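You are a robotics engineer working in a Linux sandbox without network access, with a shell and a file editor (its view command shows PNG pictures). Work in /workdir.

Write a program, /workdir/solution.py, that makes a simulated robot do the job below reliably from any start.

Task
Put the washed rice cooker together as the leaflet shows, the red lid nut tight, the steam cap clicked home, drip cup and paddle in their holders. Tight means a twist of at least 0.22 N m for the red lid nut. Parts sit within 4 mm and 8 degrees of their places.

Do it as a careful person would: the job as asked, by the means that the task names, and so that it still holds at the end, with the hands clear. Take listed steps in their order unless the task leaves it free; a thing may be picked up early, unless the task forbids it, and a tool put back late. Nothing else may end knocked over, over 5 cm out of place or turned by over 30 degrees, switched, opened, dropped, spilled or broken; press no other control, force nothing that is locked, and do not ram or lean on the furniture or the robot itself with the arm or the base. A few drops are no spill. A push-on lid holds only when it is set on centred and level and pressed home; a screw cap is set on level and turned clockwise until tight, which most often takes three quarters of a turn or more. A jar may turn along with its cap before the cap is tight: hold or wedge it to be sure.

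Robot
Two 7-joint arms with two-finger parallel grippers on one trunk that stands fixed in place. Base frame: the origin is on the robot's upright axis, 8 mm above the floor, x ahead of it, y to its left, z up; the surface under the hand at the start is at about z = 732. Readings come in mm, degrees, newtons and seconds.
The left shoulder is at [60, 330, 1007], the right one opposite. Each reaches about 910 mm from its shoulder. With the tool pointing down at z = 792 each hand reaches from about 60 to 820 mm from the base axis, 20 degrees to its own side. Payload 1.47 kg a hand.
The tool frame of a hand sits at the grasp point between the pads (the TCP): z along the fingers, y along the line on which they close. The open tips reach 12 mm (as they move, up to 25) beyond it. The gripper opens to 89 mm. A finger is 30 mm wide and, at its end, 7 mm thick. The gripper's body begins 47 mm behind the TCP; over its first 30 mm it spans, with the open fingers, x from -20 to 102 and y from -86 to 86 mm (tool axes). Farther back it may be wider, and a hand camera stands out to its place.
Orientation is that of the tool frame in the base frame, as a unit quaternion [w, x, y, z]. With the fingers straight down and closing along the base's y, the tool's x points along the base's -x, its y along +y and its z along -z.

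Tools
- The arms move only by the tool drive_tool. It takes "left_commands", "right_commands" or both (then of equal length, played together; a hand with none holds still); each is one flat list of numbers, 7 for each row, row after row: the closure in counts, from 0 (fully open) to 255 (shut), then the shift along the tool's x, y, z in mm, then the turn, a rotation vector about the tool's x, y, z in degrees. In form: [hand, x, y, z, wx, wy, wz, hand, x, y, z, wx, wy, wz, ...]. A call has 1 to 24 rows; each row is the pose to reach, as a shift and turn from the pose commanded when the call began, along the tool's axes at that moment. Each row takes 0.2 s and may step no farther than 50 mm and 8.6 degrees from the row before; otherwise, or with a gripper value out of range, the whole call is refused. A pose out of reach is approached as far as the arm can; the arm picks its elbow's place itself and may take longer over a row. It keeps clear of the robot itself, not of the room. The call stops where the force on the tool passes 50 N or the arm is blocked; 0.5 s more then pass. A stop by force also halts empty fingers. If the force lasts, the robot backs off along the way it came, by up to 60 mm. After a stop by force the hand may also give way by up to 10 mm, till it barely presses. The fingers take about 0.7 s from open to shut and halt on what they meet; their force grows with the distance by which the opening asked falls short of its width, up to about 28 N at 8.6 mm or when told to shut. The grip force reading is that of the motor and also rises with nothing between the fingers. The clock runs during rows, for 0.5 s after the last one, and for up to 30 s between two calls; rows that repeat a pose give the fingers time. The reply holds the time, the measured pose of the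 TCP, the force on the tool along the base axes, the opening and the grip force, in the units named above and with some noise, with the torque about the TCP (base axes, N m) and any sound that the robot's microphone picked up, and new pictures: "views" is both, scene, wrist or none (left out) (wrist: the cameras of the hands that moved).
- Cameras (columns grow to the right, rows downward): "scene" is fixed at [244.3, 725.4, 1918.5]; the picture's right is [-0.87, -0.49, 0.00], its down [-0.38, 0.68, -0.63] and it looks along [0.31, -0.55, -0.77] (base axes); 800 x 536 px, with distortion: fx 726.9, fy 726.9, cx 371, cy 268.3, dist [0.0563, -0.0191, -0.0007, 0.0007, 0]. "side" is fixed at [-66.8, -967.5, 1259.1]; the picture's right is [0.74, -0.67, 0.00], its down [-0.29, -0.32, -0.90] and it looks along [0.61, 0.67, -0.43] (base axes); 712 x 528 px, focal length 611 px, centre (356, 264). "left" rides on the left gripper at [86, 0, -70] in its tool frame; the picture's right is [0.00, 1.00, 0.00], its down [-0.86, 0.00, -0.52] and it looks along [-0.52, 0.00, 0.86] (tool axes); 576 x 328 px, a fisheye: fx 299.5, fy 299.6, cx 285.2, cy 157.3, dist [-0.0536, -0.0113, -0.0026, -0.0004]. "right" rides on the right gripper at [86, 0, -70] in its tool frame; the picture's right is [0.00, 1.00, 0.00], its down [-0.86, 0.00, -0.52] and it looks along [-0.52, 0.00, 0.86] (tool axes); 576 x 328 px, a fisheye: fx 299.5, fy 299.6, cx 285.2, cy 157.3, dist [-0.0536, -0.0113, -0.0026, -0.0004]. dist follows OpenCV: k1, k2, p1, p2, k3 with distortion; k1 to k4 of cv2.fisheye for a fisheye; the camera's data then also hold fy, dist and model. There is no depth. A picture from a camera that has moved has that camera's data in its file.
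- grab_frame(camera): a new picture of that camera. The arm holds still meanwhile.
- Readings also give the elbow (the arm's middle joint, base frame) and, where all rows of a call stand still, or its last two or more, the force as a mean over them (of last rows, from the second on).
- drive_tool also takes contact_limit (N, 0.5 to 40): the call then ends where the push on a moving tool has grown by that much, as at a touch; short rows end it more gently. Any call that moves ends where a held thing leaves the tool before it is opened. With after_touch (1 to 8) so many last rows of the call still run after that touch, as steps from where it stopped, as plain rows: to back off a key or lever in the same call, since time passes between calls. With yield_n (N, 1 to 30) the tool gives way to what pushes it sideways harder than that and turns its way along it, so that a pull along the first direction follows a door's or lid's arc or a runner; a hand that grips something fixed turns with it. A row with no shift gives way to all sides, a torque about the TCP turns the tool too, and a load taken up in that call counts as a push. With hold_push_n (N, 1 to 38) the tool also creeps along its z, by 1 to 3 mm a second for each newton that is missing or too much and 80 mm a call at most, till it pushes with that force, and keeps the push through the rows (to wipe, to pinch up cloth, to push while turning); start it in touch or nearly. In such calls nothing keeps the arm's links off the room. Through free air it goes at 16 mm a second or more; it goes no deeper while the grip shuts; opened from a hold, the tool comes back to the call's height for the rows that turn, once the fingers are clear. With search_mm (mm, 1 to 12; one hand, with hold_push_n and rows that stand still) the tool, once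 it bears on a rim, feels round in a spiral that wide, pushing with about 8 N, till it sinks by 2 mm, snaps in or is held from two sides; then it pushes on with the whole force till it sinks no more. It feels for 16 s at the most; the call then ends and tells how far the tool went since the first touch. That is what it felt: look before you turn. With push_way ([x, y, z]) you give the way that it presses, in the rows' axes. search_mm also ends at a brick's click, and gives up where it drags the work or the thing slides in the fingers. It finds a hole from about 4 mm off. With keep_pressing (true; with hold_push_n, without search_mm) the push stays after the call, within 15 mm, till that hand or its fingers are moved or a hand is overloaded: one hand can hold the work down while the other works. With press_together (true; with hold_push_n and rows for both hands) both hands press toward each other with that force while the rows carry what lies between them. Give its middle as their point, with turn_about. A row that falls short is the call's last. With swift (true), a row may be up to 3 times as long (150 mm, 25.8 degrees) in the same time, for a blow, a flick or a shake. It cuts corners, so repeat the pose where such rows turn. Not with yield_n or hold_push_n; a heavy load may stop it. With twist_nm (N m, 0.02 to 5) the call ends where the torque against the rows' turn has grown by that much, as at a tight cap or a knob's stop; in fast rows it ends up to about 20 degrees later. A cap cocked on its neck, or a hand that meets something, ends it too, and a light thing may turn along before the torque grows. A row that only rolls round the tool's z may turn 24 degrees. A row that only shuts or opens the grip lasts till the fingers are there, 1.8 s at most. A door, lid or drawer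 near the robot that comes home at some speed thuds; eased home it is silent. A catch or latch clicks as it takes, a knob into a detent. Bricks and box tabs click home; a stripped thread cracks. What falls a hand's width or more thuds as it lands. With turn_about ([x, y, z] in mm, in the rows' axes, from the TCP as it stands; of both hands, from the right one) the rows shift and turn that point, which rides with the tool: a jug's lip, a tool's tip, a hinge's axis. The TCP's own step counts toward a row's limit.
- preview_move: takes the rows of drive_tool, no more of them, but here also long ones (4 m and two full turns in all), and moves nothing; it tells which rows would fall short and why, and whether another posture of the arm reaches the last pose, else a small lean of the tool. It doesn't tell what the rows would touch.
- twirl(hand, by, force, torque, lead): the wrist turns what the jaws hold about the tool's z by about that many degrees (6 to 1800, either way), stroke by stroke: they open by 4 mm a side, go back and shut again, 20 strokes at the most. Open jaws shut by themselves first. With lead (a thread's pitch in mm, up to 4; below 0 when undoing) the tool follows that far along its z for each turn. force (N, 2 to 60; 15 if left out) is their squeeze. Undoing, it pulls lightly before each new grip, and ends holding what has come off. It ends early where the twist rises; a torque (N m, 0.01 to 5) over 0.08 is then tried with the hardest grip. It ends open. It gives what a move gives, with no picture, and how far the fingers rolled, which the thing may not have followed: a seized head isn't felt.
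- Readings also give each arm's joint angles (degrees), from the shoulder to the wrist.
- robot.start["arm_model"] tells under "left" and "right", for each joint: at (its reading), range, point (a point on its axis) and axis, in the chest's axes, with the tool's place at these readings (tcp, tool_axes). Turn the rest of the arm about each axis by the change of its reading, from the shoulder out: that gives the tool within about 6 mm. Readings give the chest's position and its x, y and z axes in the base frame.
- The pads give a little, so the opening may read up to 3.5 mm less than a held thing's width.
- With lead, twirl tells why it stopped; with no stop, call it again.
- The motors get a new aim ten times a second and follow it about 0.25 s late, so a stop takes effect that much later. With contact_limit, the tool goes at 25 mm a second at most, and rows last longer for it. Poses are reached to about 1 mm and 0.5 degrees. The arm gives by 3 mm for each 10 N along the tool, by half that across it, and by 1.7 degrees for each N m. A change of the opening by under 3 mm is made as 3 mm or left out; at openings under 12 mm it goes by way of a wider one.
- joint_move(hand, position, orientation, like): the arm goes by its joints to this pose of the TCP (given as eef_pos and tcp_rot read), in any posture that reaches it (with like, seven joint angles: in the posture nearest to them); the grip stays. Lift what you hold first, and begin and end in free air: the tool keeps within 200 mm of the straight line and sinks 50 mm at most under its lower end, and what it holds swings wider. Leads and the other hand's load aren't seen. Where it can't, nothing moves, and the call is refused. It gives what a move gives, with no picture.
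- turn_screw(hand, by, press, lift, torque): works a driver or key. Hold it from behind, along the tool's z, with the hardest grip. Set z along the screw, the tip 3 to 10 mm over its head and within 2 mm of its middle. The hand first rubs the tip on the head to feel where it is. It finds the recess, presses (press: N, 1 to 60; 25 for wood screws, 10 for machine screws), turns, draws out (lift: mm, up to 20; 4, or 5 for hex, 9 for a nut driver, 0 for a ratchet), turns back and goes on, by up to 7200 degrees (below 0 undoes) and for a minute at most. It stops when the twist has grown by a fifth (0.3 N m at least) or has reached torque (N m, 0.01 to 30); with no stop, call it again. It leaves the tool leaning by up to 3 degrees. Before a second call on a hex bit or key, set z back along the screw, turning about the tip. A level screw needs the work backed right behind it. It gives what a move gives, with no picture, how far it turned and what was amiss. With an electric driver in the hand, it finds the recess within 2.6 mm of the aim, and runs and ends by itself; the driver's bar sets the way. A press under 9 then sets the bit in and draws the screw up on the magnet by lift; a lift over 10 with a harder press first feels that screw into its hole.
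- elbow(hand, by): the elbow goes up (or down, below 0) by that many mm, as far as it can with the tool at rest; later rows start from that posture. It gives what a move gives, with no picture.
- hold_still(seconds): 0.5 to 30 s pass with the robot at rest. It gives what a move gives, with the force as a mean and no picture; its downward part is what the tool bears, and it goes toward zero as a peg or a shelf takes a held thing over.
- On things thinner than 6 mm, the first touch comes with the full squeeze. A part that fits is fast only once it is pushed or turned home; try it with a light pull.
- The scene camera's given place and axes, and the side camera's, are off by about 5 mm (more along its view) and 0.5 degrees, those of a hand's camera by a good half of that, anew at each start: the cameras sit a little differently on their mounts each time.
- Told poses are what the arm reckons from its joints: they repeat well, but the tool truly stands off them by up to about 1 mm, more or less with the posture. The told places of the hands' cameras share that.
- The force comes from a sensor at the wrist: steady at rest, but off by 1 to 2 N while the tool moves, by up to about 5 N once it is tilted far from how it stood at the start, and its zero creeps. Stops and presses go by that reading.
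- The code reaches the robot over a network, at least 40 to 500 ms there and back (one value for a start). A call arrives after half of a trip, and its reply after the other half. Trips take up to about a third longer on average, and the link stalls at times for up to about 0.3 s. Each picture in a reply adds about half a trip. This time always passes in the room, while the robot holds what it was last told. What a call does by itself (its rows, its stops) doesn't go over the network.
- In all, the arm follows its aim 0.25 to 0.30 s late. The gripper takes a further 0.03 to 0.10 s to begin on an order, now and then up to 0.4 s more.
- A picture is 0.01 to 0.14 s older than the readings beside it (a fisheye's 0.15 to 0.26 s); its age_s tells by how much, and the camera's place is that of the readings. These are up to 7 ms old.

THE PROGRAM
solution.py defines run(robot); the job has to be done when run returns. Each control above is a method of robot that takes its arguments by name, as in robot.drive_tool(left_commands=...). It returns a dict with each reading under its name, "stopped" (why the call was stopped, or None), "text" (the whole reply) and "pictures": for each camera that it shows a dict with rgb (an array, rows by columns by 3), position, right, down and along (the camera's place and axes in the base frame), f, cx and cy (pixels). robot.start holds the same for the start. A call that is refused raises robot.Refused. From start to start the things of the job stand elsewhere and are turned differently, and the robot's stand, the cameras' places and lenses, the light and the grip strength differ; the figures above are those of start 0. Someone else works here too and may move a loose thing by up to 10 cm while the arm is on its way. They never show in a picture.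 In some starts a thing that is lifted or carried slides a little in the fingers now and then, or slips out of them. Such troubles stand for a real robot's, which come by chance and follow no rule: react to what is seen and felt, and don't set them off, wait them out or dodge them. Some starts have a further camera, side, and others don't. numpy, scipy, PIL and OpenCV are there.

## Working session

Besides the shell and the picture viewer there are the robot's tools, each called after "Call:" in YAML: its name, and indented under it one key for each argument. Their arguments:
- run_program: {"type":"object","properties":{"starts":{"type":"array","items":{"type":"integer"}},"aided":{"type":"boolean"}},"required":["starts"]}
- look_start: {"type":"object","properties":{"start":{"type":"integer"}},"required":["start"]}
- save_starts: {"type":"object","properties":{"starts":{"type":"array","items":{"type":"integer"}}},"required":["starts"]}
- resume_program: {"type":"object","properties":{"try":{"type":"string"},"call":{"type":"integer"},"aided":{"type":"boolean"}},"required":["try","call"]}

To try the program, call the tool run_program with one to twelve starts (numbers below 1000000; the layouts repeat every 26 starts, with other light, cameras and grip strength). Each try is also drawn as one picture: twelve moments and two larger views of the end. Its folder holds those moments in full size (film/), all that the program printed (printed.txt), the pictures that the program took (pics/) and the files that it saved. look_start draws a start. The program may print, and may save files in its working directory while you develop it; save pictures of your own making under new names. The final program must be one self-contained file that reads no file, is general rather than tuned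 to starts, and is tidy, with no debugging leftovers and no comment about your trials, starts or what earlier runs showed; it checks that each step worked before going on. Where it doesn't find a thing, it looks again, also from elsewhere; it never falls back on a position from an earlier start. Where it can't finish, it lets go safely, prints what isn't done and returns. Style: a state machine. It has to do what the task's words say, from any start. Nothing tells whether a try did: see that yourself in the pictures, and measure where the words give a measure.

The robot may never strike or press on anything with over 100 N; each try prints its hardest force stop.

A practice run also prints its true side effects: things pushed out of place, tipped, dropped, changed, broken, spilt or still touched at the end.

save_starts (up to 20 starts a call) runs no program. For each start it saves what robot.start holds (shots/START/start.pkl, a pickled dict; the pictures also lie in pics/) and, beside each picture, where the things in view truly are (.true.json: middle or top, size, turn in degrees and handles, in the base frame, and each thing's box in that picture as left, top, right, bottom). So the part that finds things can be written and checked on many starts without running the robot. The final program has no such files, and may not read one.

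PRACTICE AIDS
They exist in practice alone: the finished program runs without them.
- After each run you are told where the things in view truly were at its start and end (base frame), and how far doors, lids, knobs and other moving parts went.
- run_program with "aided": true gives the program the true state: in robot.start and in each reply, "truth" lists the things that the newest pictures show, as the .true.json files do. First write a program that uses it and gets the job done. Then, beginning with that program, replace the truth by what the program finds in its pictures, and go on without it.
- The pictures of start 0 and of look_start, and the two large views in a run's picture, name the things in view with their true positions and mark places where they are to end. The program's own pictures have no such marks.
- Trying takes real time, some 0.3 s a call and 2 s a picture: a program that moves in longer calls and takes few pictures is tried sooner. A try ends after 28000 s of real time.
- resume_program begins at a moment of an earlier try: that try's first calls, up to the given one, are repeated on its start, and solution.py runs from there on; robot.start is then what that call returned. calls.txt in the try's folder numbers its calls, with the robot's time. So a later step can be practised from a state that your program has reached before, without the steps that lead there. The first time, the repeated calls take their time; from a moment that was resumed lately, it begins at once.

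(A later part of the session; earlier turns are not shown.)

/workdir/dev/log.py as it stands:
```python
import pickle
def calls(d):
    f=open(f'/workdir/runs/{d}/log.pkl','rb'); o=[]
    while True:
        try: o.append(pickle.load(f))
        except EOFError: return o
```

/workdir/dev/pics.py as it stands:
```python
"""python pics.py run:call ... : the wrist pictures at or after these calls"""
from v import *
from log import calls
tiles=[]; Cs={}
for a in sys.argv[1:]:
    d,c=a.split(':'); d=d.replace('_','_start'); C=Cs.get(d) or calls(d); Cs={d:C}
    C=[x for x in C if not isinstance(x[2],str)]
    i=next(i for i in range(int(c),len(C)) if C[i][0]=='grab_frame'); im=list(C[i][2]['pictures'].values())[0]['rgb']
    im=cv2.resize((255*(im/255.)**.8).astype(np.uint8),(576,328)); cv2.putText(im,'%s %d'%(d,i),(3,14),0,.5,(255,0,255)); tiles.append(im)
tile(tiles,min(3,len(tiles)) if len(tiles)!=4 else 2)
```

Call:
run_program:
  starts: [39,40,41,42,43,44,45,46,47,48]
  aided: true

```text
start 39: the program ran to its end; ended at 1796 s after 921 calls; force stops 0; side effects: none; picture: runs/030_start39/film.png
truly, at the start (base frame, mm): rice cooker body middle [654.0, -175.0, 814.0], turned -86.0 degrees; inner pot middle [823.0, 131.0, 796.0], turned -87.0 degrees; steaming insert middle [530.0, 61.0, 771.0], turned -84.0 degrees; grey sealing gasket middle [514.0, -461.0, 747.0], turned -76.0 degrees; steel pressure plate middle [850.0, -426.0, 766.0], turned -82.0 degrees; cream lid shell middle [594.0, -683.0, 760.0], turned -93.0 degrees; pressure weight middle [607.0, 198.0, 753.0], turned -71.0 degrees; red float pin middle [555.0, 364.0, 760.0], turned -116.0 degrees; drip cup middle [797.0, -623.0, 764.0], turned -110.0 degrees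; rice paddle middle [610.0, 309.0, 827.0], turned -116.0 degrees; red lid nut middle [403.0, 35.0, 751.0], turned -68.0 degrees; black steam cap middle [540.0, 321.0, 762.0], turned -116.0 degrees; draining block middle [580.0, 324.0, 761.0], turned -116.0 degrees
truly, at the end (base frame, mm): rice cooker body middle [654.0, -175.0, 814.0], turned -86.0 degrees; inner pot middle [663.0, -177.0, 831.0], turned -87.0 degrees; steaming insert middle [663.0, -177.0, 810.0], turned -96.0 degrees; grey sealing gasket middle [662.0, -177.0, 870.0], turned -45.0 degrees; steel pressure plate middle [671.0, -177.0, 897.0], turned -86.0 degrees; cream lid shell middle [662.0, -177.0, 900.0], turned -86.0 degrees; pressure weight middle [713.0, -174.0, 921.0], turned -116.0 degrees; red float pin middle [670.0, -125.0, 899.0], turned -86.0 degrees; drip cup middle [654.0, -50.0, 814.0], turned 94.0 degrees; rice paddle middle [674.0, -310.0, 852.0], turned 4.0 degrees; red lid nut middle [661.0, -177.0, 915.0], turned -100.0 degrees; black steam cap middle [677.0, -228.0, 905.0], turned 179.0 degrees; draining block middle [580.0, 324.0, 761.0], turned -116.0 degrees
------------------------------------------------------------------------------------------------------------------------------------------------------------------------------------------------------------------------------------------------------------------------------------------------------------------------------------------------------------------------------------------------------------------------------------------------------------------------------------------------------------------------------------------------------------------------------------------------------------------------------------------------------------------------------------------------------------------------------------------------------------------------------------------------------------------------------------------------------------------------------------------------------------------------------------------------------------------------------------------------------------------------------------------------------------------------------------------------------------------------------------------------------------------------------------------------------------------------------------------------------------------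---------------------------------------------------------------------------------------------------------------------------------------------------------------------------------------------------------------------------------------------------------------------------------------------------------------------------------------------------------------------------------------------------------------------------------------------------------------------------------------------------------------------------------------------------------------------------------------------------------------------------------------------------------------------------------------------------------------------------------------------------------------------------------------------------------------------------------------------------------------------------------------------------------------------------------------------------------------------------------------------------------------------------------------------------------------------------------------------------------------------------------------------------------------------------------------------------------------------------------------------------------------------------------------------------------------------------------

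start 40: the program ran to its end; ended at 1346 s after 719 calls; force stops 0; side effects: none; picture: runs/030_start40/film.png
truly, at the start (base frame, mm): rice cooker body middle [662.0, -36.0, 820.0], turned -81.0 degrees; inner pot middle [907.0, 183.0, 802.0], turned -58.0 degrees; steaming insert middle [606.0, 210.0, 777.0], turned -82.0 degrees; grey sealing gasket middle [674.0, -295.0, 753.0], turned -84.0 degrees; steel pressure plate middle [898.0, -284.0, 772.0], turned -86.0 degrees; cream lid shell middle [677.0, -503.0, 766.0], turned -79.0 degrees; pressure weight middle [690.0, 324.0, 759.0], turned -98.0 degrees; red float pin middle [589.0, 468.0, 766.0], turned -102.0 degrees; drip cup middle [924.0, -428.0, 770.0], turned -45.0 degrees; rice paddle middle [656.0, 428.0, 833.0], turned -102.0 degrees; red lid nut middle [443.0, 175.0, 757.0], turned -49.0 degrees; black steam cap middle [585.0, 423.0, 768.0], turned -102.0 degrees
truly, at the end (base frame, mm): rice cooker body middle [694.0, -53.0, 820.0], turned -99.0 degrees; inner pot middle [702.0, -55.0, 837.0], turned -116.0 degrees; steaming insert middle [702.0, -56.0, 816.0], turned -106.0 degrees; grey sealing gasket middle [702.0, -56.0, 876.0], turned -64.0 degrees; steel pressure plate middle [711.0, -59.0, 903.0], turned -100.0 degrees; cream lid shell middle [702.0, -57.0, 906.0], turned -100.0 degrees; pressure weight middle [754.0, -66.0, 927.0], turned 155.0 degrees; red float pin middle [723.0, -9.0, 905.0], turned -85.0 degrees; drip cup middle [723.0, 69.0, 820.0], turned -99.0 degrees; rice paddle middle [679.0, -187.0, 858.0], turned -9.0 degrees; red lid nut middle [702.0, -57.0, 921.0], turned -96.0 degrees; black steam cap middle [705.0, -110.0, 911.0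], turned -85.0 degrees; draining block middle [624.0, 436.0, 767.0], turned -101.0 degrees
----------------------------------------------------------------------------------------------------------------------------------------------------------------------------------------------------------------------------------------------------------------------------------------------------------------------------------------------------------------------------------------------------------------------------------------------------------------------------------------------------------------------------------------------------------------------------------------------------------------------------------------------------------------------------------------------------------------------------------------------------------------------------------------------------------------------------------------------------------------------------------------------------------------------------------------------------------------------------------------------------------------------------------------------------------------------------------------------------------------------------------------------------------------------------------------------------------------------------------------------------------------------------------------------------------------------------------------------------------------------------------------------------------------------------------------------------------------------------------------------------------------------------------------------------------------------------------------------------------------------------------------------------------------------------------------------------------------------------------------------------------------------------------------------------------------------------------------------------------------------------------------------------------------------------------------------------------------------------------------------------------------------------------------------------------------------------------------------------------------------------------------------------------------------------------------------------------------------------------------------------------------------------------------------------------------------------------------------------------------------------------------------------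-----------------------------------------------------------------------------------------------------------------------------------------------------------------------------------------------

start 41: the program ran to its end; ended at 1461 s after 853 calls; force stops 0; side effects: none; picture: runs/030_start41/film.png
truly, at the start (base frame, mm): rice cooker body middle [641.0, 22.0, 808.0], turned -82.0 degrees; inner pot middle [924.0, 248.0, 789.0], turned -76.0 degrees; steaming insert middle [661.0, 261.0, 764.0], turned -83.0 degrees; grey sealing gasket middle [651.0, -249.0, 740.0], turned -68.0 degrees; steel pressure plate middle [887.0, -204.0, 760.0], turned -77.0 degrees; cream lid shell middle [707.0, -472.0, 753.0], turned -84.0 degrees; pressure weight middle [593.0, 389.0, 746.0], turned -93.0 degrees; red float pin middle [554.0, 494.0, 753.0], turned -61.0 degrees; drip cup middle [934.0, -373.0, 757.0], turned -59.0 degrees; rice paddle middle [631.0, 507.0, 821.0], turned -61.0 degrees; red lid nut middle [535.0, 310.0, 745.0], turned -98.0 degrees; black steam cap middle [580.0, 457.0, 756.0], turned -61.0 degrees
truly, at the end (base frame, mm): rice cooker body middle [641.0, 22.0, 808.0], turned -82.0 degrees; inner pot middle [650.0, 20.0, 824.0], turned -82.0 degrees; steaming insert middle [650.0, 21.0, 803.0], turned -104.0 degrees; grey sealing gasket middle [650.0, 21.0, 863.0], turned -30.0 degrees; steel pressure plate middle [660.0, 21.0, 891.0], turned -82.0 degrees; cream lid shell middle [651.0, 20.0, 893.0], turned -83.0 degrees; pressure weight middle [703.0, 27.0, 914.0], turned -94.0 degrees; red float pin middle [655.0, 73.0, 892.0], turned 154.0 degrees; drip cup middle [632.0, 147.0, 807.0], turned 98.0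 degrees; rice paddle middle [668.0, -111.0, 846.0], turned 8.0 degrees; red lid nut middle [651.0, 20.0, 909.0], turned -173.0 degrees; black steam cap middle [669.0, -30.0, 898.0], turned -83.0 degrees; draining block middle [601.0, 491.0, 754.0], turned -61.0 degrees
-----------------------------------------------------------------------------------------------------------------------------------------------------------------------------------------------------------------------------------------------------------------------------------------------------------------------------------------------------------------------------------------------------------------------------------------------------------------------------------------------------------------------------------------------------------------------------------------------------------------------------------------------------------------------------------------------------------------------------------------------------------------------------------------------------------------------------------------------------------------------------------------------------------------------------------------------------------------------------------------------------------------------------------------------------------------------------------------------------------------------------------------------------------------------------------------------------------------------------------------------------------------------------------------------------------------------------------------------------------------------------------------------------------------------------------------------------------------------------------------------------------------------------------------------------------------------------------------------------------------------------------------------------------------------------------------------------------------------------------------------------------------------------------------------------------------------------------------------------------------------------------------------------------------------------------------------------------------------------------------------------------------------------------------------------------------------------------------------------------------------------------------------------------------------------------------------------------------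----------------------------------------------------------------------------------------------------------------------------------------------------------------------------------------------------------------------------------------------------------------------------------------------------------------------------------------------------------------------------------

start 42: the program ran to its end; ended at 830 s after 495 calls; force stops 0; side effects: none; picture: runs/030_start42/film.png
truly, at the start (base frame, mm): rice cooker body middle [681.0, -118.0, 807.0], turned -87.0 degrees; inner pot middle [806.0, 179.0, 788.0], turned -78.0 degrees; steaming insert middle [519.0, 111.0, 763.0], turned -87.0 degrees; grey sealing gasket middle [583.0, -404.0, 739.0], turned -87.0 degrees; steel pressure plate middle [839.0, -360.0, 759.0], turned -87.0 degrees; cream lid shell middle [656.0, -619.0, 752.0], turned -94.0 degrees; pressure weight middle [660.0, 233.0, 745.0], turned -118.0 degrees; red float pin middle [543.0, 410.0, 752.0], turned -95.0 degrees; drip cup middle [886.0, -493.0, 756.0], turned -109.0 degrees; rice paddle middle [614.0, 379.0, 820.0], turned -95.0 degrees; red lid nut middle [439.0, 246.0, 744.0], turned -65.0 degrees; black steam cap middle [544.0, 365.0, 755.0], turned -95.0 degrees; draining block middle [581.0, 382.0, 753.0], turned -95.0 degrees
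truly, at the end (base frame, mm): rice cooker body middle [682.0, -118.0, 807.0], turned -87.0 degrees; inner pot middle [689.0, -120.0, 823.0], turned -87.0 degrees; steaming insert middle [691.0, -123.0, 802.0], turned -104.0 degrees; grey sealing gasket middle [690.0, -121.0, 862.0], turned -52.0 degrees; steel pressure plate middle [699.0, -120.0, 890.0], turned -87.0 degrees; cream lid shell middle [689.0, -121.0, 892.0], turned -87.0 degrees; pressure weight middle [741.0, -119.0, 913.0], turned -145.0 degrees; red float pin middle [699.0, -69.0, 891.0], turned -57.0 degrees; drip cup middle [684.0, 7.0, 806.0], turned -87.0 degrees; rice paddle middle [699.0, -253.0, 845.0], turned 3.0 degrees; red lid nut middle [690.0, -121.0, 908.0], turned -113.0 degrees; black steam cap middle [704.0, -172.0, 897.0], turned 107.0 degrees; draining block middle [581.0, 382.0, 753.0], turned -95.0 degrees
----------------------------------------------------------------------------------------------------------------------------------------------------------------------------------------------------------------------------------------------------------------------------------------------------------------------------------------------------------------------------------------------------------------------------------------------------------------------------------------------------------------------------------------------------------------------------------------------------------------------------------------------------------------------------------------------------------------------------------------------------------------------------------------------------------------------------------------------------------------------------------------------------------------------------------------------------------------------------------------------------------------------------------------------------------------------------------------------------------------------------------------------------------------------------------------------------------------------------------------------------------------------------------------------------------------------------------------------------------------------------------------------------------------------------------------------------------------------------------------------------------------------------------------------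-----------------------------------------------------------------------------------------------------------------------------------------------------------------------------------------------------------------------------------------------------------------------------------------------------------------------------------------------------------------------------------------------------------------------------------------------------------------------------------------------------------------------------------------------------------------------------------------------------------------------------------------------------------------------------------------------------------------------------------------------------------------------------------------------------------------------------------------------------------------------------------------------------------------------------------------------------------------------------------------------------------------------------------------------------

start 43: the program ran to its end; ended at 1244 s after 833 calls; force stops 0; side effects: none; picture: runs/030_start43/film.png
truly, at the start (base frame, mm): rice cooker body middle [646.0, -34.0, 813.0], turned -88.0 degrees; inner pot middle [924.0, 218.0, 794.0], turned -63.0 degrees; steaming insert middle [649.0, 226.0, 769.0], turned -83.0 degrees; grey sealing gasket middle [553.0, -315.0, 745.0], turned -86.0 degrees; steel pressure plate middle [864.0, -274.0, 765.0], turned -86.0 degrees; cream lid shell middle [675.0, -526.0, 758.0], turned -61.0 degrees; pressure weight middle [509.0, 226.0, 752.0], turned -103.0 degrees; red float pin middle [489.0, 430.0, 758.0], turned -50.0 degrees; drip cup middle [877.0, -400.0, 762.0], turned -89.0 degrees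; rice paddle middle [561.0, 458.0, 826.0], turned -50.0 degrees; red lid nut middle [501.0, 295.0, 750.0], turned -88.0 degrees; black steam cap middle [522.0, 399.0, 761.0], turned -50.0 degrees
truly, at the end (base frame, mm): rice cooker body middle [646.0, -34.0, 813.0], turned -88.0 degrees; inner pot middle [654.0, -35.0, 829.0], turned -88.0 degrees; steaming insert middle [653.0, -35.0, 808.0], turned -97.0 degrees; grey sealing gasket middle [655.0, -35.0, 868.0], turned -53.0 degrees; steel pressure plate middle [663.0, -36.0, 896.0], turned -89.0 degrees; cream lid shell middle [655.0, -35.0, 898.0], turned -89.0 degrees; pressure weight middle [706.0, -34.0, 920.0], turned -110.0 degrees; red float pin middle [665.0, 16.0, 897.0], turned -44.0 degrees; drip cup middle [651.0, 92.0, 812.0], turned 91.0 degrees; rice paddle middle [658.0, -169.0, 851.0], turned 2.0 degrees; red lid nut middle [654.0, -36.0, 914.0], turned -126.0 degrees; black steam cap middle [667.0, -87.0, 903.0], turned 166.0 degrees; draining block middle [536.0, 436.0, 759.0], turned -50.0 degrees
----------------------------------------------------------------------------------------------------------------------------------------------------------------------------------------------------------------------------------------------------------------------------------------------------------------------------------------------------------------------------------------------------------------------------------------------------------------------------------------------------------------------------------------------------------------------------------------------------------------------------------------------------------------------------------------------------------------------------------------------------------------------------------------------------------------------------------------------------------------------------------------------------------------------------------------------------------------------------------------------------------------------------------------------------------------------------------------------------------------------------------------------------------------------------------------------------------------------------------------------------------------------------------------------------------------------------------------------------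-----------------------------------------------------------------------------------------------------------------------------------------------------------------------------------------------------------------------------------------------------------------------------------------------------------------------------------------------------------------------------------------------------------------------------------------------------------------------------------------------------------------------------------------------------------------------------------------------------------------------------------------------------------------------------------------------------------------------------------------------------------------------------------------------------------------------------------------------------------------------------------------------------------------------------------------------------------------------------------------------------------------------------------------------------------------------------------------------------------------------------------------------------------------------------------------------------------------------------------------------

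start 44: the program ran to its end; ended at 936 s after 474 calls; force stops 0; side effects: none; picture: runs/030_start44/film.png
truly, at the start (base frame, mm): rice cooker body middle [651.0, -186.0, 822.0], turned -98.0 degrees; inner pot middle [850.0, 88.0, 803.0], turned -95.0 degrees; steaming insert middle [560.0, 68.0, 778.0], turned -93.0 degrees; grey sealing gasket middle [553.0, -438.0, 754.0], turned -92.0 degrees; steel pressure plate middle [798.0, -460.0, 774.0], turned -96.0 degrees; cream lid shell middle [560.0, -658.0, 767.0], turned -100.0 degrees; pressure weight middle [677.0, 95.0, 761.0], turned -101.0 degrees; red float pin middle [592.0, 356.0, 767.0], turned -110.0 degrees; drip cup middle [820.0, -603.0, 771.0], turned -90.0 degrees; rice paddle middle [652.0, 307.0, 835.0], turned -110.0 degrees; red lid nut middle [724.0, 147.0, 759.0], turned -97.0 degrees; black steam cap middle [581.0, 312.0, 770.0], turned -110.0 degrees
truly, at the end (base frame, mm): rice cooker body middle [651.0, -186.0, 822.0], turned -98.0 degrees; inner pot middle [660.0, -191.0, 838.0], turned -99.0 degrees; steaming insert middle [660.0, -190.0, 817.0], turned -117.0 degrees; grey sealing gasket middle [660.0, -191.0, 877.0], turned -70.0 degrees; steel pressure plate middle [669.0, -192.0, 905.0], turned -99.0 degrees; cream lid shell middle [660.0, -190.0, 907.0], turned -99.0 degrees; pressure weight middle [712.0, -198.0, 929.0], turned -125.0 degrees; red float pin middle [681.0, -140.0, 906.0], turned -84.0 degrees; drip cup middle [677.0, -64.0, 821.0], turned -98.0 degrees; rice paddle middle [640.0, -321.0, 860.0], turned -8.0 degrees; red lid nut middle [659.0, -190.0, 923.0], turned 98.0 degrees; black steam cap middle [664.0, -243.0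, 912.0], turned -98.0 degrees; draining block middle [620.0, 319.0, 768.0], turned -110.0 degrees
---------------------------------------------------------------------------------------------------------------------------------------------------------------------------------------------------------------------------------------------------------------------------------------------------------------------------------------------------------------------------------------------------------------------------------------------------------------------------------------------------------------------------------------------------------------------------------------------------------------------------------------------------------------------------------------------------------------------------------------------------------------------------------------------------------------------------------------------------------------------------------------------------------------------------------------------------------------------------------------------------------------------------------------------------------------------------------------------------------------------------------------------------------------------------------------------------------------------------------------------------------------------------------------------------------------------------------------------------------------------------------------------------------------------------------------------------------------------------------------------------------------------------------------------------------------------------------------------------------------------------------------------------------------------------------------------------------------------------------------------------------------------------------------------------------------------------------------------------------------------------------------------------------------------------------------------------------------------------------------------------------------------------------------------------------------------------------------------------------------------------------------------------------------------------------------------------------------------------------------------------------------------------------------------------------------------------------------------------------------------------------------------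------------------------------------------------------------------------------------------------------------------------------------------------------------------------------------------------------

start 45: the program ran to its end; ended at 1308 s after 688 calls; force stops 0; side effects: none; picture: runs/030_start45/film.png
truly, at the start (base frame, mm): rice cooker body middle [726.0, -207.0, 824.0], turned -101.0 degrees; inner pot middle [887.0, 74.0, 806.0], turned -84.0 degrees; steaming insert middle [658.0, 47.0, 781.0], turned -87.0 degrees; grey sealing gasket middle [578.0, -445.0, 757.0], turned -102.0 degrees; steel pressure plate middle [811.0, -477.0, 776.0], turned -100.0 degrees; cream lid shell middle [599.0, -671.0, 770.0], turned -106.0 degrees; pressure weight middle [703.0, 209.0, 763.0], turned -125.0 degrees; red float pin middle [675.0, 329.0, 770.0], turned -101.0 degrees; drip cup middle [859.0, -625.0, 774.0], turned -94.0 degrees; rice paddle middle [743.0, 290.0, 837.0], turned -101.0 degrees; red lid nut middle [551.0, 178.0, 762.0], turned -75.0 degrees; black steam cap middle [672.0, 284.0, 773.0], turned -101.0 degrees
truly, at the end (base frame, mm): rice cooker body middle [726.0, -207.0, 824.0], turned -101.0 degrees; inner pot middle [734.0, -209.0, 841.0], turned -102.0 degrees; steaming insert middle [734.0, -209.0, 820.0], turned -114.0 degrees; grey sealing gasket middle [734.0, -210.0, 880.0], turned -55.0 degrees; steel pressure plate middle [743.0, -211.0, 907.0], turned -102.0 degrees; cream lid shell middle [734.0, -210.0, 910.0], turned -102.0 degrees; pressure weight middle [785.0, -220.0, 931.0], turned 163.0 degrees; red float pin middle [756.0, -161.0, 909.0], turned -57.0 degrees; drip cup middle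 [758.0, -85.0, 824.0], turned 79.0 degrees; rice paddle middle [710.0, -333.0, 862.0], turned 169.0 degrees; red lid nut middle [734.0, -209.0, 926.0], turned -37.0 degrees; black steam cap middle [735.0, -263.0, 915.0], turned -68.0 degrees
---------------------------------------------------------------------------------------------------------------------------------------------------------------------------------------------------------------------------------------------------------------------------------------------------------------------------------------------------------------------------------------------------------------------------------------------------------------------------------------------------------------------------------------------------------------------------------------------------------------------------------------------------------------------------------------------------------------------------------------------------------------------------------------------------------------------------------------------------------------------------------------------------------------------------------------------------------------------------------------------------------------------------------------------------------------------------------------------------------------------------------------------------------------------------------------------------------------------------------------------------------------------------------------------------------------------------------------------------------------------------------------------------------------------------------------------------------------------------------------------------------------------------------------------------------------------------------------------------------------------------------------------------------------------------------------------------------------------------------------------------------------------------------------------------------------------------------------------------------------------------------------------------------------------------------------------------------------------------------------------------------------------------------------------------------------------------------------------------------------------------------------------------------------------------------------------------------------------------------------------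------------------------------------------------------------------------------------------------------------------------------------------------------------------------------------------------------------------------------------------------------------------------------------------------------------------------------------------------------

start 46: the program ran to its end; ended at 1047 s after 604 calls; force stops 0; side effects: none; picture: runs/030_start46/film.png
truly, at the start (base frame, mm): rice cooker body middle [680.0, -120.0, 815.0], turned -91.0 degrees; inner pot middle [869.0, 183.0, 796.0], turned -69.0 degrees; steaming insert middle [642.0, 117.0, 771.0], turned -95.0 degrees; grey sealing gasket middle [603.0, -386.0, 747.0], turned -98.0 degrees; steel pressure plate middle [821.0, -375.0, 767.0], turned -86.0 degrees; cream lid shell middle [581.0, -589.0, 760.0], turned -92.0 degrees; pressure weight middle [717.0, 257.0, 754.0], turned -75.0 degrees; red float pin middle [586.0, 401.0, 760.0], turned -104.0 degrees; drip cup middle [759.0, -550.0, 764.0], turned -127.0 degrees; rice paddle middle [651.0, 359.0, 828.0], turned -104.0 degrees; red lid nut middle [448.0, 126.0, 752.0], turned -65.0 degrees; black steam cap middle [580.0, 357.0, 763.0], turned -104.0 degrees; draining block middle [619.0, 367.0, 761.0], turned -104.0 degrees
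truly, at the end (base frame, mm): rice cooker body middle [680.0, -120.0, 815.0], turned -91.0 degrees; inner pot middle [689.0, -122.0, 831.0], turned -92.0 degrees; steaming insert middle [689.0, -123.0, 810.0], turned -126.0 degrees; grey sealing gasket middle [688.0, -122.0, 870.0], turned -56.0 degrees; steel pressure plate middle [698.0, -123.0, 898.0], turned -92.0 degrees; cream lid shell middle [688.0, -123.0, 900.0], turned -91.0 degrees; pressure weight middle [740.0, -124.0, 922.0], turned -6.0 degrees; red float pin middle [702.0, -71.0, 899.0], turned -77.0 degrees; drip cup middle [693.0, 6.0, 814.0], turned -91.0 degrees; rice paddle middle [684.0, -256.0, 853.0], turned -1.0 degrees; red lid nut middle [688.0, -123.0, 916.0], turned -104.0 degrees; black steam cap middle [699.0, -175.0, 905.0], turned -80.0 degrees; draining block middle [619.0, 367.0, 761.0], turned -104.0 degrees
----------------------------------------------------------------------------------------------------------------------------------------------------------------------------------------------------------------------------------------------------------------------------------------------------------------------------------------------------------------------------------------------------------------------------------------------------------------------------------------------------------------------------------------------------------------------------------------------------------------------------------------------------------------------------------------------------------------------------------------------------------------------------------------------------------------------------------------------------------------------------------------------------------------------------------------------------------------------------------------------------------------------------------------------------------------------------------------------------------------------------------------------------------------------------------------------------------------------------------------------------------------------------------------------------------------------------------------------------------------------------------------------------------------------------------------------------------------------------------------------------------------------------------------------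-----------------------------------------------------------------------------------------------------------------------------------------------------------------------------------------------------------------------------------------------------------------------------------------------------------------------------------------------------------------------------------------------------------------------------------------------------------------------------------------------------------------------------------------------------------------------------------------------------------------------------------------------------------------------------------------------------------------------------------------------------------------------------------------------------------------------------------------------------------------------------------------------------------------------------------------------------------------------------------------------------------------------------------------------------

start 47: the program ran to its end; ended at 240 s after 140 calls; force stops 7, the hardest at 79 N; side effects: none; picture: runs/030_start47/film.png
truly, at the start (base frame, mm): rice cooker body middle [704.0, -122.0, 807.0], turned -92.0 degrees; inner pot middle [888.0, 137.0, 788.0], turned -95.0 degrees; steaming insert middle [586.0, 123.0, 763.0], turned -99.0 degrees; grey sealing gasket middle [606.0, -386.0, 739.0], turned -92.0 degrees; steel pressure plate middle [843.0, -382.0, 759.0], turned -96.0 degrees; cream lid shell middle [598.0, -623.0, 752.0], turned -83.0 degrees; pressure weight middle [708.0, 241.0, 746.0], turned -111.0 degrees; red float pin middle [621.0, 412.0, 752.0], turned -90.0 degrees; drip cup middle [779.0, -560.0, 756.0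], turned -73.0 degrees; rice paddle middle [694.0, 387.0, 820.0], turned -90.0 degrees; red lid nut middle [581.0, 242.0, 744.0], turned -108.0 degrees; black steam cap middle [626.0, 367.0, 755.0], turned -90.0 degrees; draining block middle [661.0, 387.0, 753.0], turned -90.0 degrees
truly, at the end (base frame, mm): rice cooker body middle [706.0, -118.0, 807.0], turned -92.0 degrees; inner pot middle [714.0, -118.0, 823.0], turned -91.0 degrees; steaming insert middle [714.0, -118.0, 802.0], turned -129.0 degrees; grey sealing gasket middle [574.0, -479.0, 752.0], turned 23.0 degrees; steel pressure plate middle [843.0, -382.0, 759.0], turned -96.0 degrees; cream lid shell middle [598.0, -623.0, 752.0], turned -84.0 degrees; pressure weight middle [708.0, 241.0, 746.0], turned -111.0 degrees; red float pin middle [621.0, 412.0, 752.0], turned -90.0 degrees; drip cup middle [779.0, -560.0, 756.0], turned -73.0 degrees; rice paddle middle [694.0, 387.0, 820.0], turned -90.0 degrees; red lid nut middle [581.0, 242.0, 744.0], turned -108.0 degrees; black steam cap middle [626.0, 367.0, 755.0], turned -90.0 degrees; draining block middle [661.0, 387.0, 753.0], turned -90.0 degrees
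------------------------------------------------------------------------------------------------------------------------------------------------------------------------------------------------------------------------------------------------------------------------------------------------------------------------------------------------------------------------------------------------------------------------------------------------------------------------------------------------------------------------------------------------------------------------------------------------------------------------------------------------------------------------------------------------------------------------------------------------------------------------------------------------------------------------------------------------------------------------------------------------------------------------------------------------------------------------------------------------------------------------------------------------------------------------------------------------------------------------------------------------------------------------------------------------------------------------------------------------------------------------------------------------------------------------------------------------------------------------------------------------------------------------------------------------------------------------------------------------------------------------------------------------------------------------------------------------------------------------------------------------------------------------------------------------------------------------------------------------------------------------------------------------------------------------------------------------------------------------------------------------------------------------------------------------------------------------------------------------------------------------------------------------------------------------------------------------------------------------------------------------------------------------------------------------------------------------------------------------------------------------------------------------------------------------------------------------------------------------------------------------------------------------------------------------------------------------------------------------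---------------------------------------------------------------------------------------------------

start 48: the program ran to its end; ended at 774 s after 483 calls; force stops 0; side effects: none; picture: runs/030_start48/film.png
truly, at the start (base frame, mm): rice cooker body middle [664.0, -145.0, 823.0], turned -94.0 degrees; inner pot middle [865.0, 158.0, 804.0], turned -104.0 degrees; steaming insert middle [657.0, 91.0, 779.0], turned -98.0 degrees; grey sealing gasket middle [573.0, -397.0, 755.0], turned -95.0 degrees; steel pressure plate middle [842.0, -428.0, 775.0], turned -94.0 degrees; cream lid shell middle [571.0, -631.0, 768.0], turned -118.0 degrees; pressure weight middle [667.0, 220.0, 761.0], turned -69.0 degrees; red float pin middle [626.0, 384.0, 768.0], turned -111.0 degrees; drip cup middle [795.0, -585.0, 772.0], turned -99.0 degrees; rice paddle middle [686.0, 334.0, 836.0], turned -111.0 degrees; red lid nut middle [533.0, 208.0, 760.0], turned -87.0 degrees; black steam cap middle [615.0, 340.0, 771.0], turned -111.0 degrees
truly, at the end (base frame, mm): rice cooker body middle [664.0, -145.0, 823.0], turned -94.0 degrees; inner pot middle [673.0, -147.0, 839.0], turned -95.0 degrees; steaming insert middle [673.0, -148.0, 818.0], turned -117.0 degrees; grey sealing gasket middle [673.0, -148.0, 878.0], turned -69.0 degrees; steel pressure plate middle [683.0, -148.0, 906.0], turned -94.0 degrees; cream lid shell middle [673.0, -148.0, 908.0], turned -94.0 degrees; pressure weight middle [725.0, -151.0, 929.0], turned -103.0 degrees; red float pin middle [689.0, -96.0, 907.0], turned -95.0 degrees; drip cup middle [682.0, -20.0, 822.0], turned -94.0 degrees; rice paddle middle [665.0, -281.0, 861.0], turned -4.0 degrees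; red lid nut middle [673.0, -147.0, 924.0], turned -130.0 degrees; black steam cap middle [681.0, -200.0, 913.0], turned -65.0 degrees; draining block middle [655.0, 346.0, 769.0], turned -111.0 degrees
------------------------------------------------------------------------------------------------------------------------------------------------------------------------------------------------------------------------------------------------------------------------------------------------------------------------------------------------------------------------------------------------------------------------------------------------------------------------------------------------------------------------------------------------------------------------------------------------------------------------------------------------------------------------------------------------------------------------------------------------------------------------------------------------------------------------------------------------------------------------------------------------------------------------------------------------------------------------------------------------------------------------------------------------------------------------------------------------------------------------------------------------------------------------------------------------------------------------------------------------------------------------------------------------------------------------------------------------------------------------------------------------------------------------------------------------------------------------------------------------------------------------------------------------------------------------------------------------------------------------------------------------------------------------------------------------------------------------------------------------------------------------------------------------------------------------------------------------------------------------------------------------------------------------------------------------------------------------------------------------------------------------------------------------------------------------------------------------------------------------------------------------------------------------------------------------------------------------------------------------------------------------------------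---------------------------------------------------------------------------------------------------------------------------------------------------------------------------------------------------------------------------------------------------------------------------------------------------------------
```

```bash
cd /workdir; python dev/rep.py 030
```

```text
030_start39 |pot l30 (alig pot 0.34 e17.6) |insert r8 |gasket r0 |insert |plate r30 (alig plate 0.49 e19.5) |lid r-15 |nut r0 |cap r30 (alig lid 0.84 e2.3) (alig lid 0.76 e2.4) lower:19 |pin l30 |weight r30 lower:48 <<Trouble: the pressure weight does not go into its seat>> lower:74 RECOVER PUT_ASIDE r30 (alig lid 0.84 e3.0) (alig lid 0.89 e2.9) lower:46 lower:31 |lid r-15 RECENTRE |paddle l-63> r-63 r0 RECENTRE |cup r30> <<Trouble: the right arm was stopped on its way: stopped in row 11 (right hand): the held thing left the tool; t>> RECOVER SEARCH l90> l-35> (appr cup 0.49 e1.6) <<Trouble: the drip cup slipped out of the fingers>> RECOVER SEARCH l-35> r0 (appr cup 0.52 e0.4) |lid | END [] t1795 paddle 4.1/1 cup 0.8/89
030_start40 |pot l40 (appr pot 0.95 e2.8) (alig pot 0.24 e31.0) (alig body 0.20 e1.9) <<Trouble: the left arm was stopped on its way: stopped in row 10 (left hand): the held thing left the tool; the>> RECOVER SEARCH r30 (alig pot 0.20 e75.3) <<Trouble: the inner pot does not sit in the fingers as it should>> RECOVER SEARCH |insert r22 (alig pot 0.54 e0.2) |gasket r15 (alig gasket 0.45 e1.0) |insert |plate r30 |lid r-15 |nut r12 |cap l30 |pin l30 |weight l30 <<Trouble: the left arm was stopped on its way: stopped in row 8 (left hand): the held thing left the tool; the >> RECOVER SEARCH l-125> r-32 (alig body 0.00 e2.0) (chec body 0.30 e2.0) |lid |paddle l-63> <<Trouble: the left arm was stopped on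 its way: stopped in row 15 (left hand): the held thing left the tool; the>> RECOVER SEARCH l88> (appr paddle 0.91 e2.5) <<Trouble: the rice paddle slipped out of the fingers>> RECOVER SEARCH l-88> r-63 r20 RECENTRE |cup r45> l15 (appr cup 0.17 e13.7) <<Trouble: the drip cup is not where it was>> RECOVER SEARCH l30 |lid | END [] t1345 paddle 3.3/0
030_start41 |pot l40 |insert l8 |gasket r0 (alig body 0.51 e1.8) |insert |plate r30 |lid r-15 |nut l12 <<Trouble: the red lid nut slipped out of the fingers>> RECOVER SEARCH l12 |cap l15 |pin l15 <<Trouble: the left arm was stopped on its way: stopped in row 9 (left hand): the held thing left the tool; the >> RECOVER SEARCH l0 (appr pin 0.53 e15.8) (alig pin 0.36 e17.8) <<Trouble: the left arm was stopped on its way: out of reach>> RECOVER PUT_ASIDE l15 (appr pin 0.41 e12.2) <<Trouble: the fingers did not close on the float pin>> RECOVER SEARCH l-33> <<Trouble: the float pin slipped out of the fingers>> RECOVER SEARCH l83 (chec body 0.47 e1.4) |weight l15 |lid |paddle l40 <<Trouble: the left arm was stopped on its way: stopped (left hand): the held thing left the tool; the commanded>> RECOVER SEARCH l114> <<Trouble: the fingers did not close on the rice paddle>> RECOVER SEARCH l118> <<Trouble: the left arm was stopped on its way: stopped in row 5 (left hand): the held thing left the tool; the >> RECOVER SEARCH l88> r-63 r-63 RECENTRE |cup r45> l0 (appr cup 0.33 e8.2) <<Trouble: the drip cup is not where it was>> RECOVER SEARCH l0 |lid | END [] t1461 paddle 3.0/1
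030_start42 |pot l30 |insert r8 |gasket r0 |insert |plate r30 (alig gasket 0.00 e2.4) |lid r-15 (appr lid 0.98 e3.2) (alig lid 0.93 e2.3) (alig plate 0.40 e2.5) (chec lid 0.94 e2.5) |nut r12 |cap l45 (alig lid 0.31 e0.8) |pin l30 |weight r30 |lid |paddle l-63> r-63 |cup r35> l15 |lid (insp lid 0.95 e2.3) | END [] t830 insert 3.0/0 paddle 3.5/1
030_start43 |pot l40 |insert l15 |gasket r0 |insert |plate r30 |lid r-15 |nut r25 |cap l30 |pin l15 |weight r15 (alig weight 0.95 e3.3) (alig weight 0.95 e4.4) (alig weight 0.70 e4.3) lower:74 (alig weight 0.77 e3.9) <<Trouble: the pressure weight does not go into its seat>> lower:109 RECOVER PUT_ASIDE r15 |lid l15 RECENTRE |paddle l-63> (appr paddle 0.87 e2.3) r-63 r0 RECENTRE r0 RECENTRE r0 RECENTRE |cup r30> l0 |lid (insp lid 0.91 e2.4) | END [] t1243 paddle 3.1/1
030_start44 |pot l40 |insert r8 |gasket r0 |insert |plate r15 |lid r-15 |nut l40 |cap r30 |pin l30 |weight r15 |lid |paddle l-63> r-63 |cup r30> (appr cup 0.67 e2.3) r10 |lid | END [] t935
030_start45 |pot l40 |insert r15 |gasket r0 |insert |plate r30 |lid r-15 (alig lid 0.19 e16.0) |nut r12 <<Trouble: the right arm was stopped on its way: stopped in row 9 (right hand): the held thing left the tool; th>> RECOVER SEARCH l-118> r-32 (alig body 0.39 e1.3) (chec body 0.32 e1.2) |cap r45 |pin l45 |weight r45 (alig lid 0.49 e1.4) |lid |paddle l-63> r-63 <<Trouble: the right arm was stopped on its way: stopped in row 11 (right hand): the held thing left the tool; t>> RECOVER SEARCH r-63 r-63 (appr paddle 0.76 e2.5) RECENTRE r-63 RECENTRE r-63 (appr paddle 0.79 e2.8) RECENTRE |cup r45> r20 |lid | END [] t1308 paddle 5.8/6
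030_start46 |pot l40 |insert r15 |gasket r0 |insert |plate r30 (appr plate 0.91 e2.3) |lid r-15 |nut r12 |cap l45 (alig lid 0.41 e1.0) |pin l30 |weight l45 <<Trouble: the left arm was stopped on its way: stopped in row 6 (left hand): the held thing left the tool; the >> RECOVER SEARCH l90> r-32 <<Trouble: the pressure weight slipped out of the fingers>> RECOVER SEARCH r-32 (alig lid 0.94 e2.3) (chec weight 0.80 e2.3) |lid r0 RECENTRE |paddle l-63> r-63 r-20 RECENTRE |cup r20 |lid | END [] t1047 paddle 4.0/1
030_start47 |pot l40 |insert r15 |gasket r0 <<Trouble: the fingers did not close on the sealing gasket>> RECOVER SEARCH r0 (alig gasket 0.35 e80.0) <<Trouble: the sealing gasket does not sit in the fingers as it should>> RECOVER PUT_ASIDE <<Trouble: the right arm was stopped on its way: stopped in row 7 (right hand): the force on the tool passed its>> RECOVER PUT_ASIDE <<Trouble: the right arm was stopped on its way: stopped in row 6 (right hand): the force on the tool passed its>> RECOVER PUT_ASIDE <<Trouble: the right arm was stopped on its way: stopped in row 7 (right hand): the force on the tool passed its>> RECOVER PUT_ASIDE <<Trouble: the right arm was stopped on its way: stopped in row 7 (right hand): the force on the tool passed its>> RECOVER PUT_ASIDE <<Trouble: the right arm was stopped on its way: stopped in row 7 (right hand): the force on the tool passed its>> RECOVER PUT_ASIDE <<Trouble: the right arm was stopped on its way: stopped in row 7 (right hand): the force on the tool passed its>> RECOVER PUT_ASIDE <<Trouble: the right arm was stopped on its way: stopped in row 7 (right hand): the force on the tool passed its>> RECOVER PUT_ASIDE <<Not done: sealing gasket, pressure plate, lid shell, red lid nut, steam cap, float pin, pressure weight, rice >> END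 ['gasket'] t240 gasket 400.2/10 plate 314.9/0 lid 534.2/0 nut 419.9/0 cap 567.2/0 pin 512.3/0 weight 404.4/0 paddle 638.4/1 cup 572.5/0
030_start48 |pot l40 (alig pot 0.30 e16.1) |insert r15 |gasket r0 |insert |plate r30 |lid r-15 |nut r12 |cap l45 (alig lid 0.46 e0.8) |pin l30 |weight r30 |lid |paddle l-63> r-63 |cup r30> r15 |lid | END [] t774 paddle 3.7/1
```

```bash
cd /workdir; cat > dev/sec.sh <<'E'
# sec.sh run from to : printed lines between calls
awk -v a=$2 -v b=$3 '/^ +\.[0-9]+ /{n=substr($1,2)+0} n>=a&&n<=b' /workdir/runs/${1/_/_start}/printed.txt | sed -E 's/ +/ /g; s/\[ /[/g; s/ \]/]/g; s/contact_limit/cl/; s/stopped in row ([0-9]+) \([a-z]+ hand\): the force on the tool changed by as mu?c?h?/TOUCH\1/; s/-0\. /0 /g; s/0\. /0 /g' | cut -c1-${4:-190}
E
bash dev/sec.sh 030_47 84 128; cd dev; python pics.py 030_47:88 030_47:97 030_47:100 030_47:103 030_47:107 030_47:116
```

```text
 .85 r [0 0 0 0 0 0 -0.] [711. -124.4 884.9] F [0.3 -0.5 -0.4] T0.02 w 88.4 
 .86 r J [24 33 -8 83 4 49 2] [710.8 -124.9 925.1] F [0.4 -0.5 -0.4] T0.01 w 88.4 
 .87 r J [3 16 -1 104 0 59 2] [604.5 -306.5 920.7] F [-0.4 -0.1 0.4] T0.00 w 88.4 
 .88 r J [3 24 -1 109 0 47 2] [604.6 -306. 831.3] F [-0.1 0 0.1] T0.00 w 88.4 
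 track approach gasket 0.97 d [0.7 -0.8 0.9] [0 0 0.] err [0 0.5 0.6] yaw 0.0 tilt 0.0/0 | prior err [-0.7 1.2 -0.4] yaw 0.0 tilt 0.0/0
== grasp ['gasket'] call 90 t 154 cpu 19
 .91 r [160 0 0 0 0 0 0.] [604.6 -306.1 831.4] F [-0.1 0 0.1] T0.00 w 33.1 
 .92 r [160 0.7 0.8 37.1 0 0 -0.] [605.9 -307.6 794.1] F [0.1 -0.3 0.] T0.00 w 33.1 
 .93 r [160 0 0 32.1 0 0 -0.] {'cl': 4} [605.9 -307.1 762.2] F [-0.1 -0.2 0.1] T0.00 w 33.1 
 .94 r [255. 0 0 0 0 0 -0.] [605.9 -307.1 762.2] F [0 -0.2 0.1] T0.00 w 0.0 
Trouble: the fingers did not close on the sealing gasket
== recover ['gasket'] call 94 t 160 cpu 19
 .95 r [160 0 0 0 0 0 -0.] [605.9 -307.1 762.2] F [0 -0.1 0.1] T0.00 w 32.8 
 .96 r [160 0 0 -45. 0 0 -0.] [605.8 -307.1 807.1] F [0 -0.1 0.2] T0.00 w 32.8 
== search ['gasket'] call 96 t 164 cpu 19
 .97 r J [-2 1 -4 120 0 38 0] [609.5 -386.1 992.4] F [0.6 -0.5 -1.1] T0.03 w 32.8 
 .98 r [0 0 0 0 0 0 -0.] [609.7 -385.9 992.] F [0.5 -0.8 -0.8] T0.04 w 88.4 
 .101 r J [-32 -5 -6 138 69 58 -123] [499.1 -473.3 952.6] F [0 -0.9 -1.8] T0.06 w 88.4 
 .104 r J [21 -5 6 138 -69 58 123] [518.1 -278.4 952.1] F [1.7 -1.3 -1.9] T-0.07 w 88.4 
 track follow body 0.85 d [-0.4 0.1 -0.2] [0 0 -0.2] err [0.1 0 -0.3] yaw -0.0 tilt 0.0/0 | prior err [0.5 -0.1 -0.1] yaw 0.2 tilt 0.0/0
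 track sight gasket 0.52 d [-2.2 -4. -0.3] [0 0 -0.] err [99.4 175.6 123.5] yaw 0.0 tilt 0.0/0 | prior err [101.8 179.5 123.8] yaw 0.0 tilt 0.0/0
 find gasket 0.82 err [-0.1 0 -0.4] yaw 0.0 tilt 0.0/0
== plan ['gasket'] call 106 t 179 cpu 20
 move right final w 19 lean 0 cost 0.7 [-5. 33. 0 108. 0 39. -5.] [13. 35. 0 82. 0 63. 44.]
== approach ['gasket'] call 106 t 179 cpu 20
 .107 r J [-6 25 0 107 0 48 -5] [611. -382.3 831.3] F [0.1 0 0.1] T0.01 w 88.4 
 track approach gasket 0.88 d [-0.1 0.2 0.5] [0 0 -0.] err [-0.2 0.2 0.2] yaw 0.0 tilt 0.0/0 | prior err [-0.1 0 -0.4] yaw 0.0 tilt 0.0/0
== grasp ['gasket'] call 109 t 185 cpu 20
 .110 r [160 0 0 0 0 0 -0.] [611.1 -382.3 831.3] F [0.1 0.1 0.1] T0.01 w 33.5 
 .111 r [160 -0.1 -0.2 37.5 0 0 0.] [611.1 -381.9 793.5] F [0.3 0.1 -0.1] T0.00 w 33.5 
 .112 r [160 0 0 31.8 0 0 -0.] {'cl': 4} [611. -381.9 761.7] F [0.2 0.1 0.2] T0.00 w 33.5 
 .113 r [255. 0 0 0 0 0 -0.] [610.8 -381.9 761.7] F [0.2 0.3 0.3] T0.01 w 20.0 
 .114 r [255. 0 -0.1 -50 0 0 -0.] [610.6 -383.1 811.9] F [0.4 -0.2 -2.] T-0.05 w 20.8 
== carry ['gasket'] call 114 t 194 cpu 20
 .115 r [255. 0 0 -90 -0.1 -0.2 -0.2] [610.6 -381.9 901.9] F [0 0.3 -0.5] T0.00 w 20.8 
 .116 r [255. 61.2 -190.6 -112.1 0.1 0 31.9] [670.8 -194.2 1012.7] F [-1.7 -4.2 -1.9] T0.04 w 14.8 
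 .117 r [255. 0.2 -0.2 90 0 0 0.] [673.2 -194. 952.1] F [-12.5 -7.7 36.1] T-0.22 w 18.9 
== align ['gasket'] call 117 t 202 cpu 20
 track see_held gasket 0.35 d [-0.4 0.7 0.9] [1.6 -0.3 -0.3] err [80 68. 67.1] yaw 0.0 tilt 1.4/108 | prior err [80.9 68. 65.9] yaw 0.0 tilt 0.9/108
 hunt gasket 0.49 err [79.7 64.2 36.3] yaw -0.0 tilt 14.5/108
 hunt gasket 0.55 err [82.5 65.5 86.6] yaw -0.0 tilt 25.2/108
Trouble: the sealing gasket does not sit in the fingers as it should
== recover ['gasket'] call 119 t 204 cpu 23
== put_aside ['gasket'] call 119 t 204 cpu 23
 .120 r [255. 0 0 -10 0 0 0.] [674.2 -192.4 950.9] F [-4.7 -4.5 21.5] T-0.34 w 19.6 
== carry ['gasket'] call 120 t 207 cpu 23
 .121 r [255. -0.1 0.1 -40 -0.3 0.7 0.8] [670.4 -191.1 970.3] F [-2.8 -2.5 -1.9] T0.23 w 15.6 
 .122 r [255. 53.4 255.3 44.6 0.4 -0.6 -17.5] [579.9 -435.6 931.1] F [0.1 -0.1 -0.3] T0.00 w 8.1 
 .123 r [255. 0.3 -0.3 140 0 0 0.] [597. -441.7 908.7] F [-1.1 -0.7 3.2] T0.05 w 8.5 stopped in row 7 (right hand): the force on the tool passed its limit 
Trouble: the right arm was stopped on its way: stopped in row 7 (right hand): the force on the tool passed its limit at 79 N (the readings are from after the stop); the commanded pose is now
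== recover ['gasket'] call 123 t 215 cpu 23
== put_aside ['gasket'] call 123 t 215 cpu 23
 .124 r [255. 0.5 0.1 -10 0 0 -0.] [597.3 -440.6 918.3] F [0 -0.1 -0.7] T0.00 w 8.5 
== carry ['gasket'] call 124 t 216 cpu 23
 .125 r [255. -24. -2.4 126.6 0.2 -2.7 0.] [610.1 -444. 899.2] F [-1.4 1.5 -0.7] T-0.02 w 8.5 stopped in row 6 (right hand): the force on the tool passed its limit 
Trouble: the right arm was stopped on its way: stopped in row 6 (right hand): the force on the tool passed its limit at 67 N (the readings are from after the stop); the commanded pose is now
== recover ['gasket'] call 125 t 218 cpu 23
== put_aside ['gasket'] call 125 t 218 cpu 23
 .126 r [255. 0.7 0 -10 0 0 0.] [610.6 -444.9 916.8] F [0.2 -0.2 -0.8] T0.00 w 8.5 
== carry ['gasket'] call 126 t 219 cpu 23
 .127 r [255. -40.1 -0.5 115.4 0 -4.3 -0.4] [616.2 -448.8 892.8] F [1.3 0 -0.8] T-0.01 w 8.8 stopped in row 7 (right hand): the force on the tool passed its limit 
Trouble: the right arm was stopped on its way: stopped in row 7 (right hand): the force on the tool passed its limit at 69 N (the readings are from after the stop); the commanded pose is now
== recover ['gasket'] call 127 t 221 cpu 23
== put_aside ['gasket'] call 127 t 221 cpu 23
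 .128 r [255. 0.6 0.1 -10 0 0 0.] [616.6 -449.6 904.8] F [0.3 -0.1 -0.8] T0.00 w 8.8 
== carry ['gasket'] call 128 t 223 cpu 24
```

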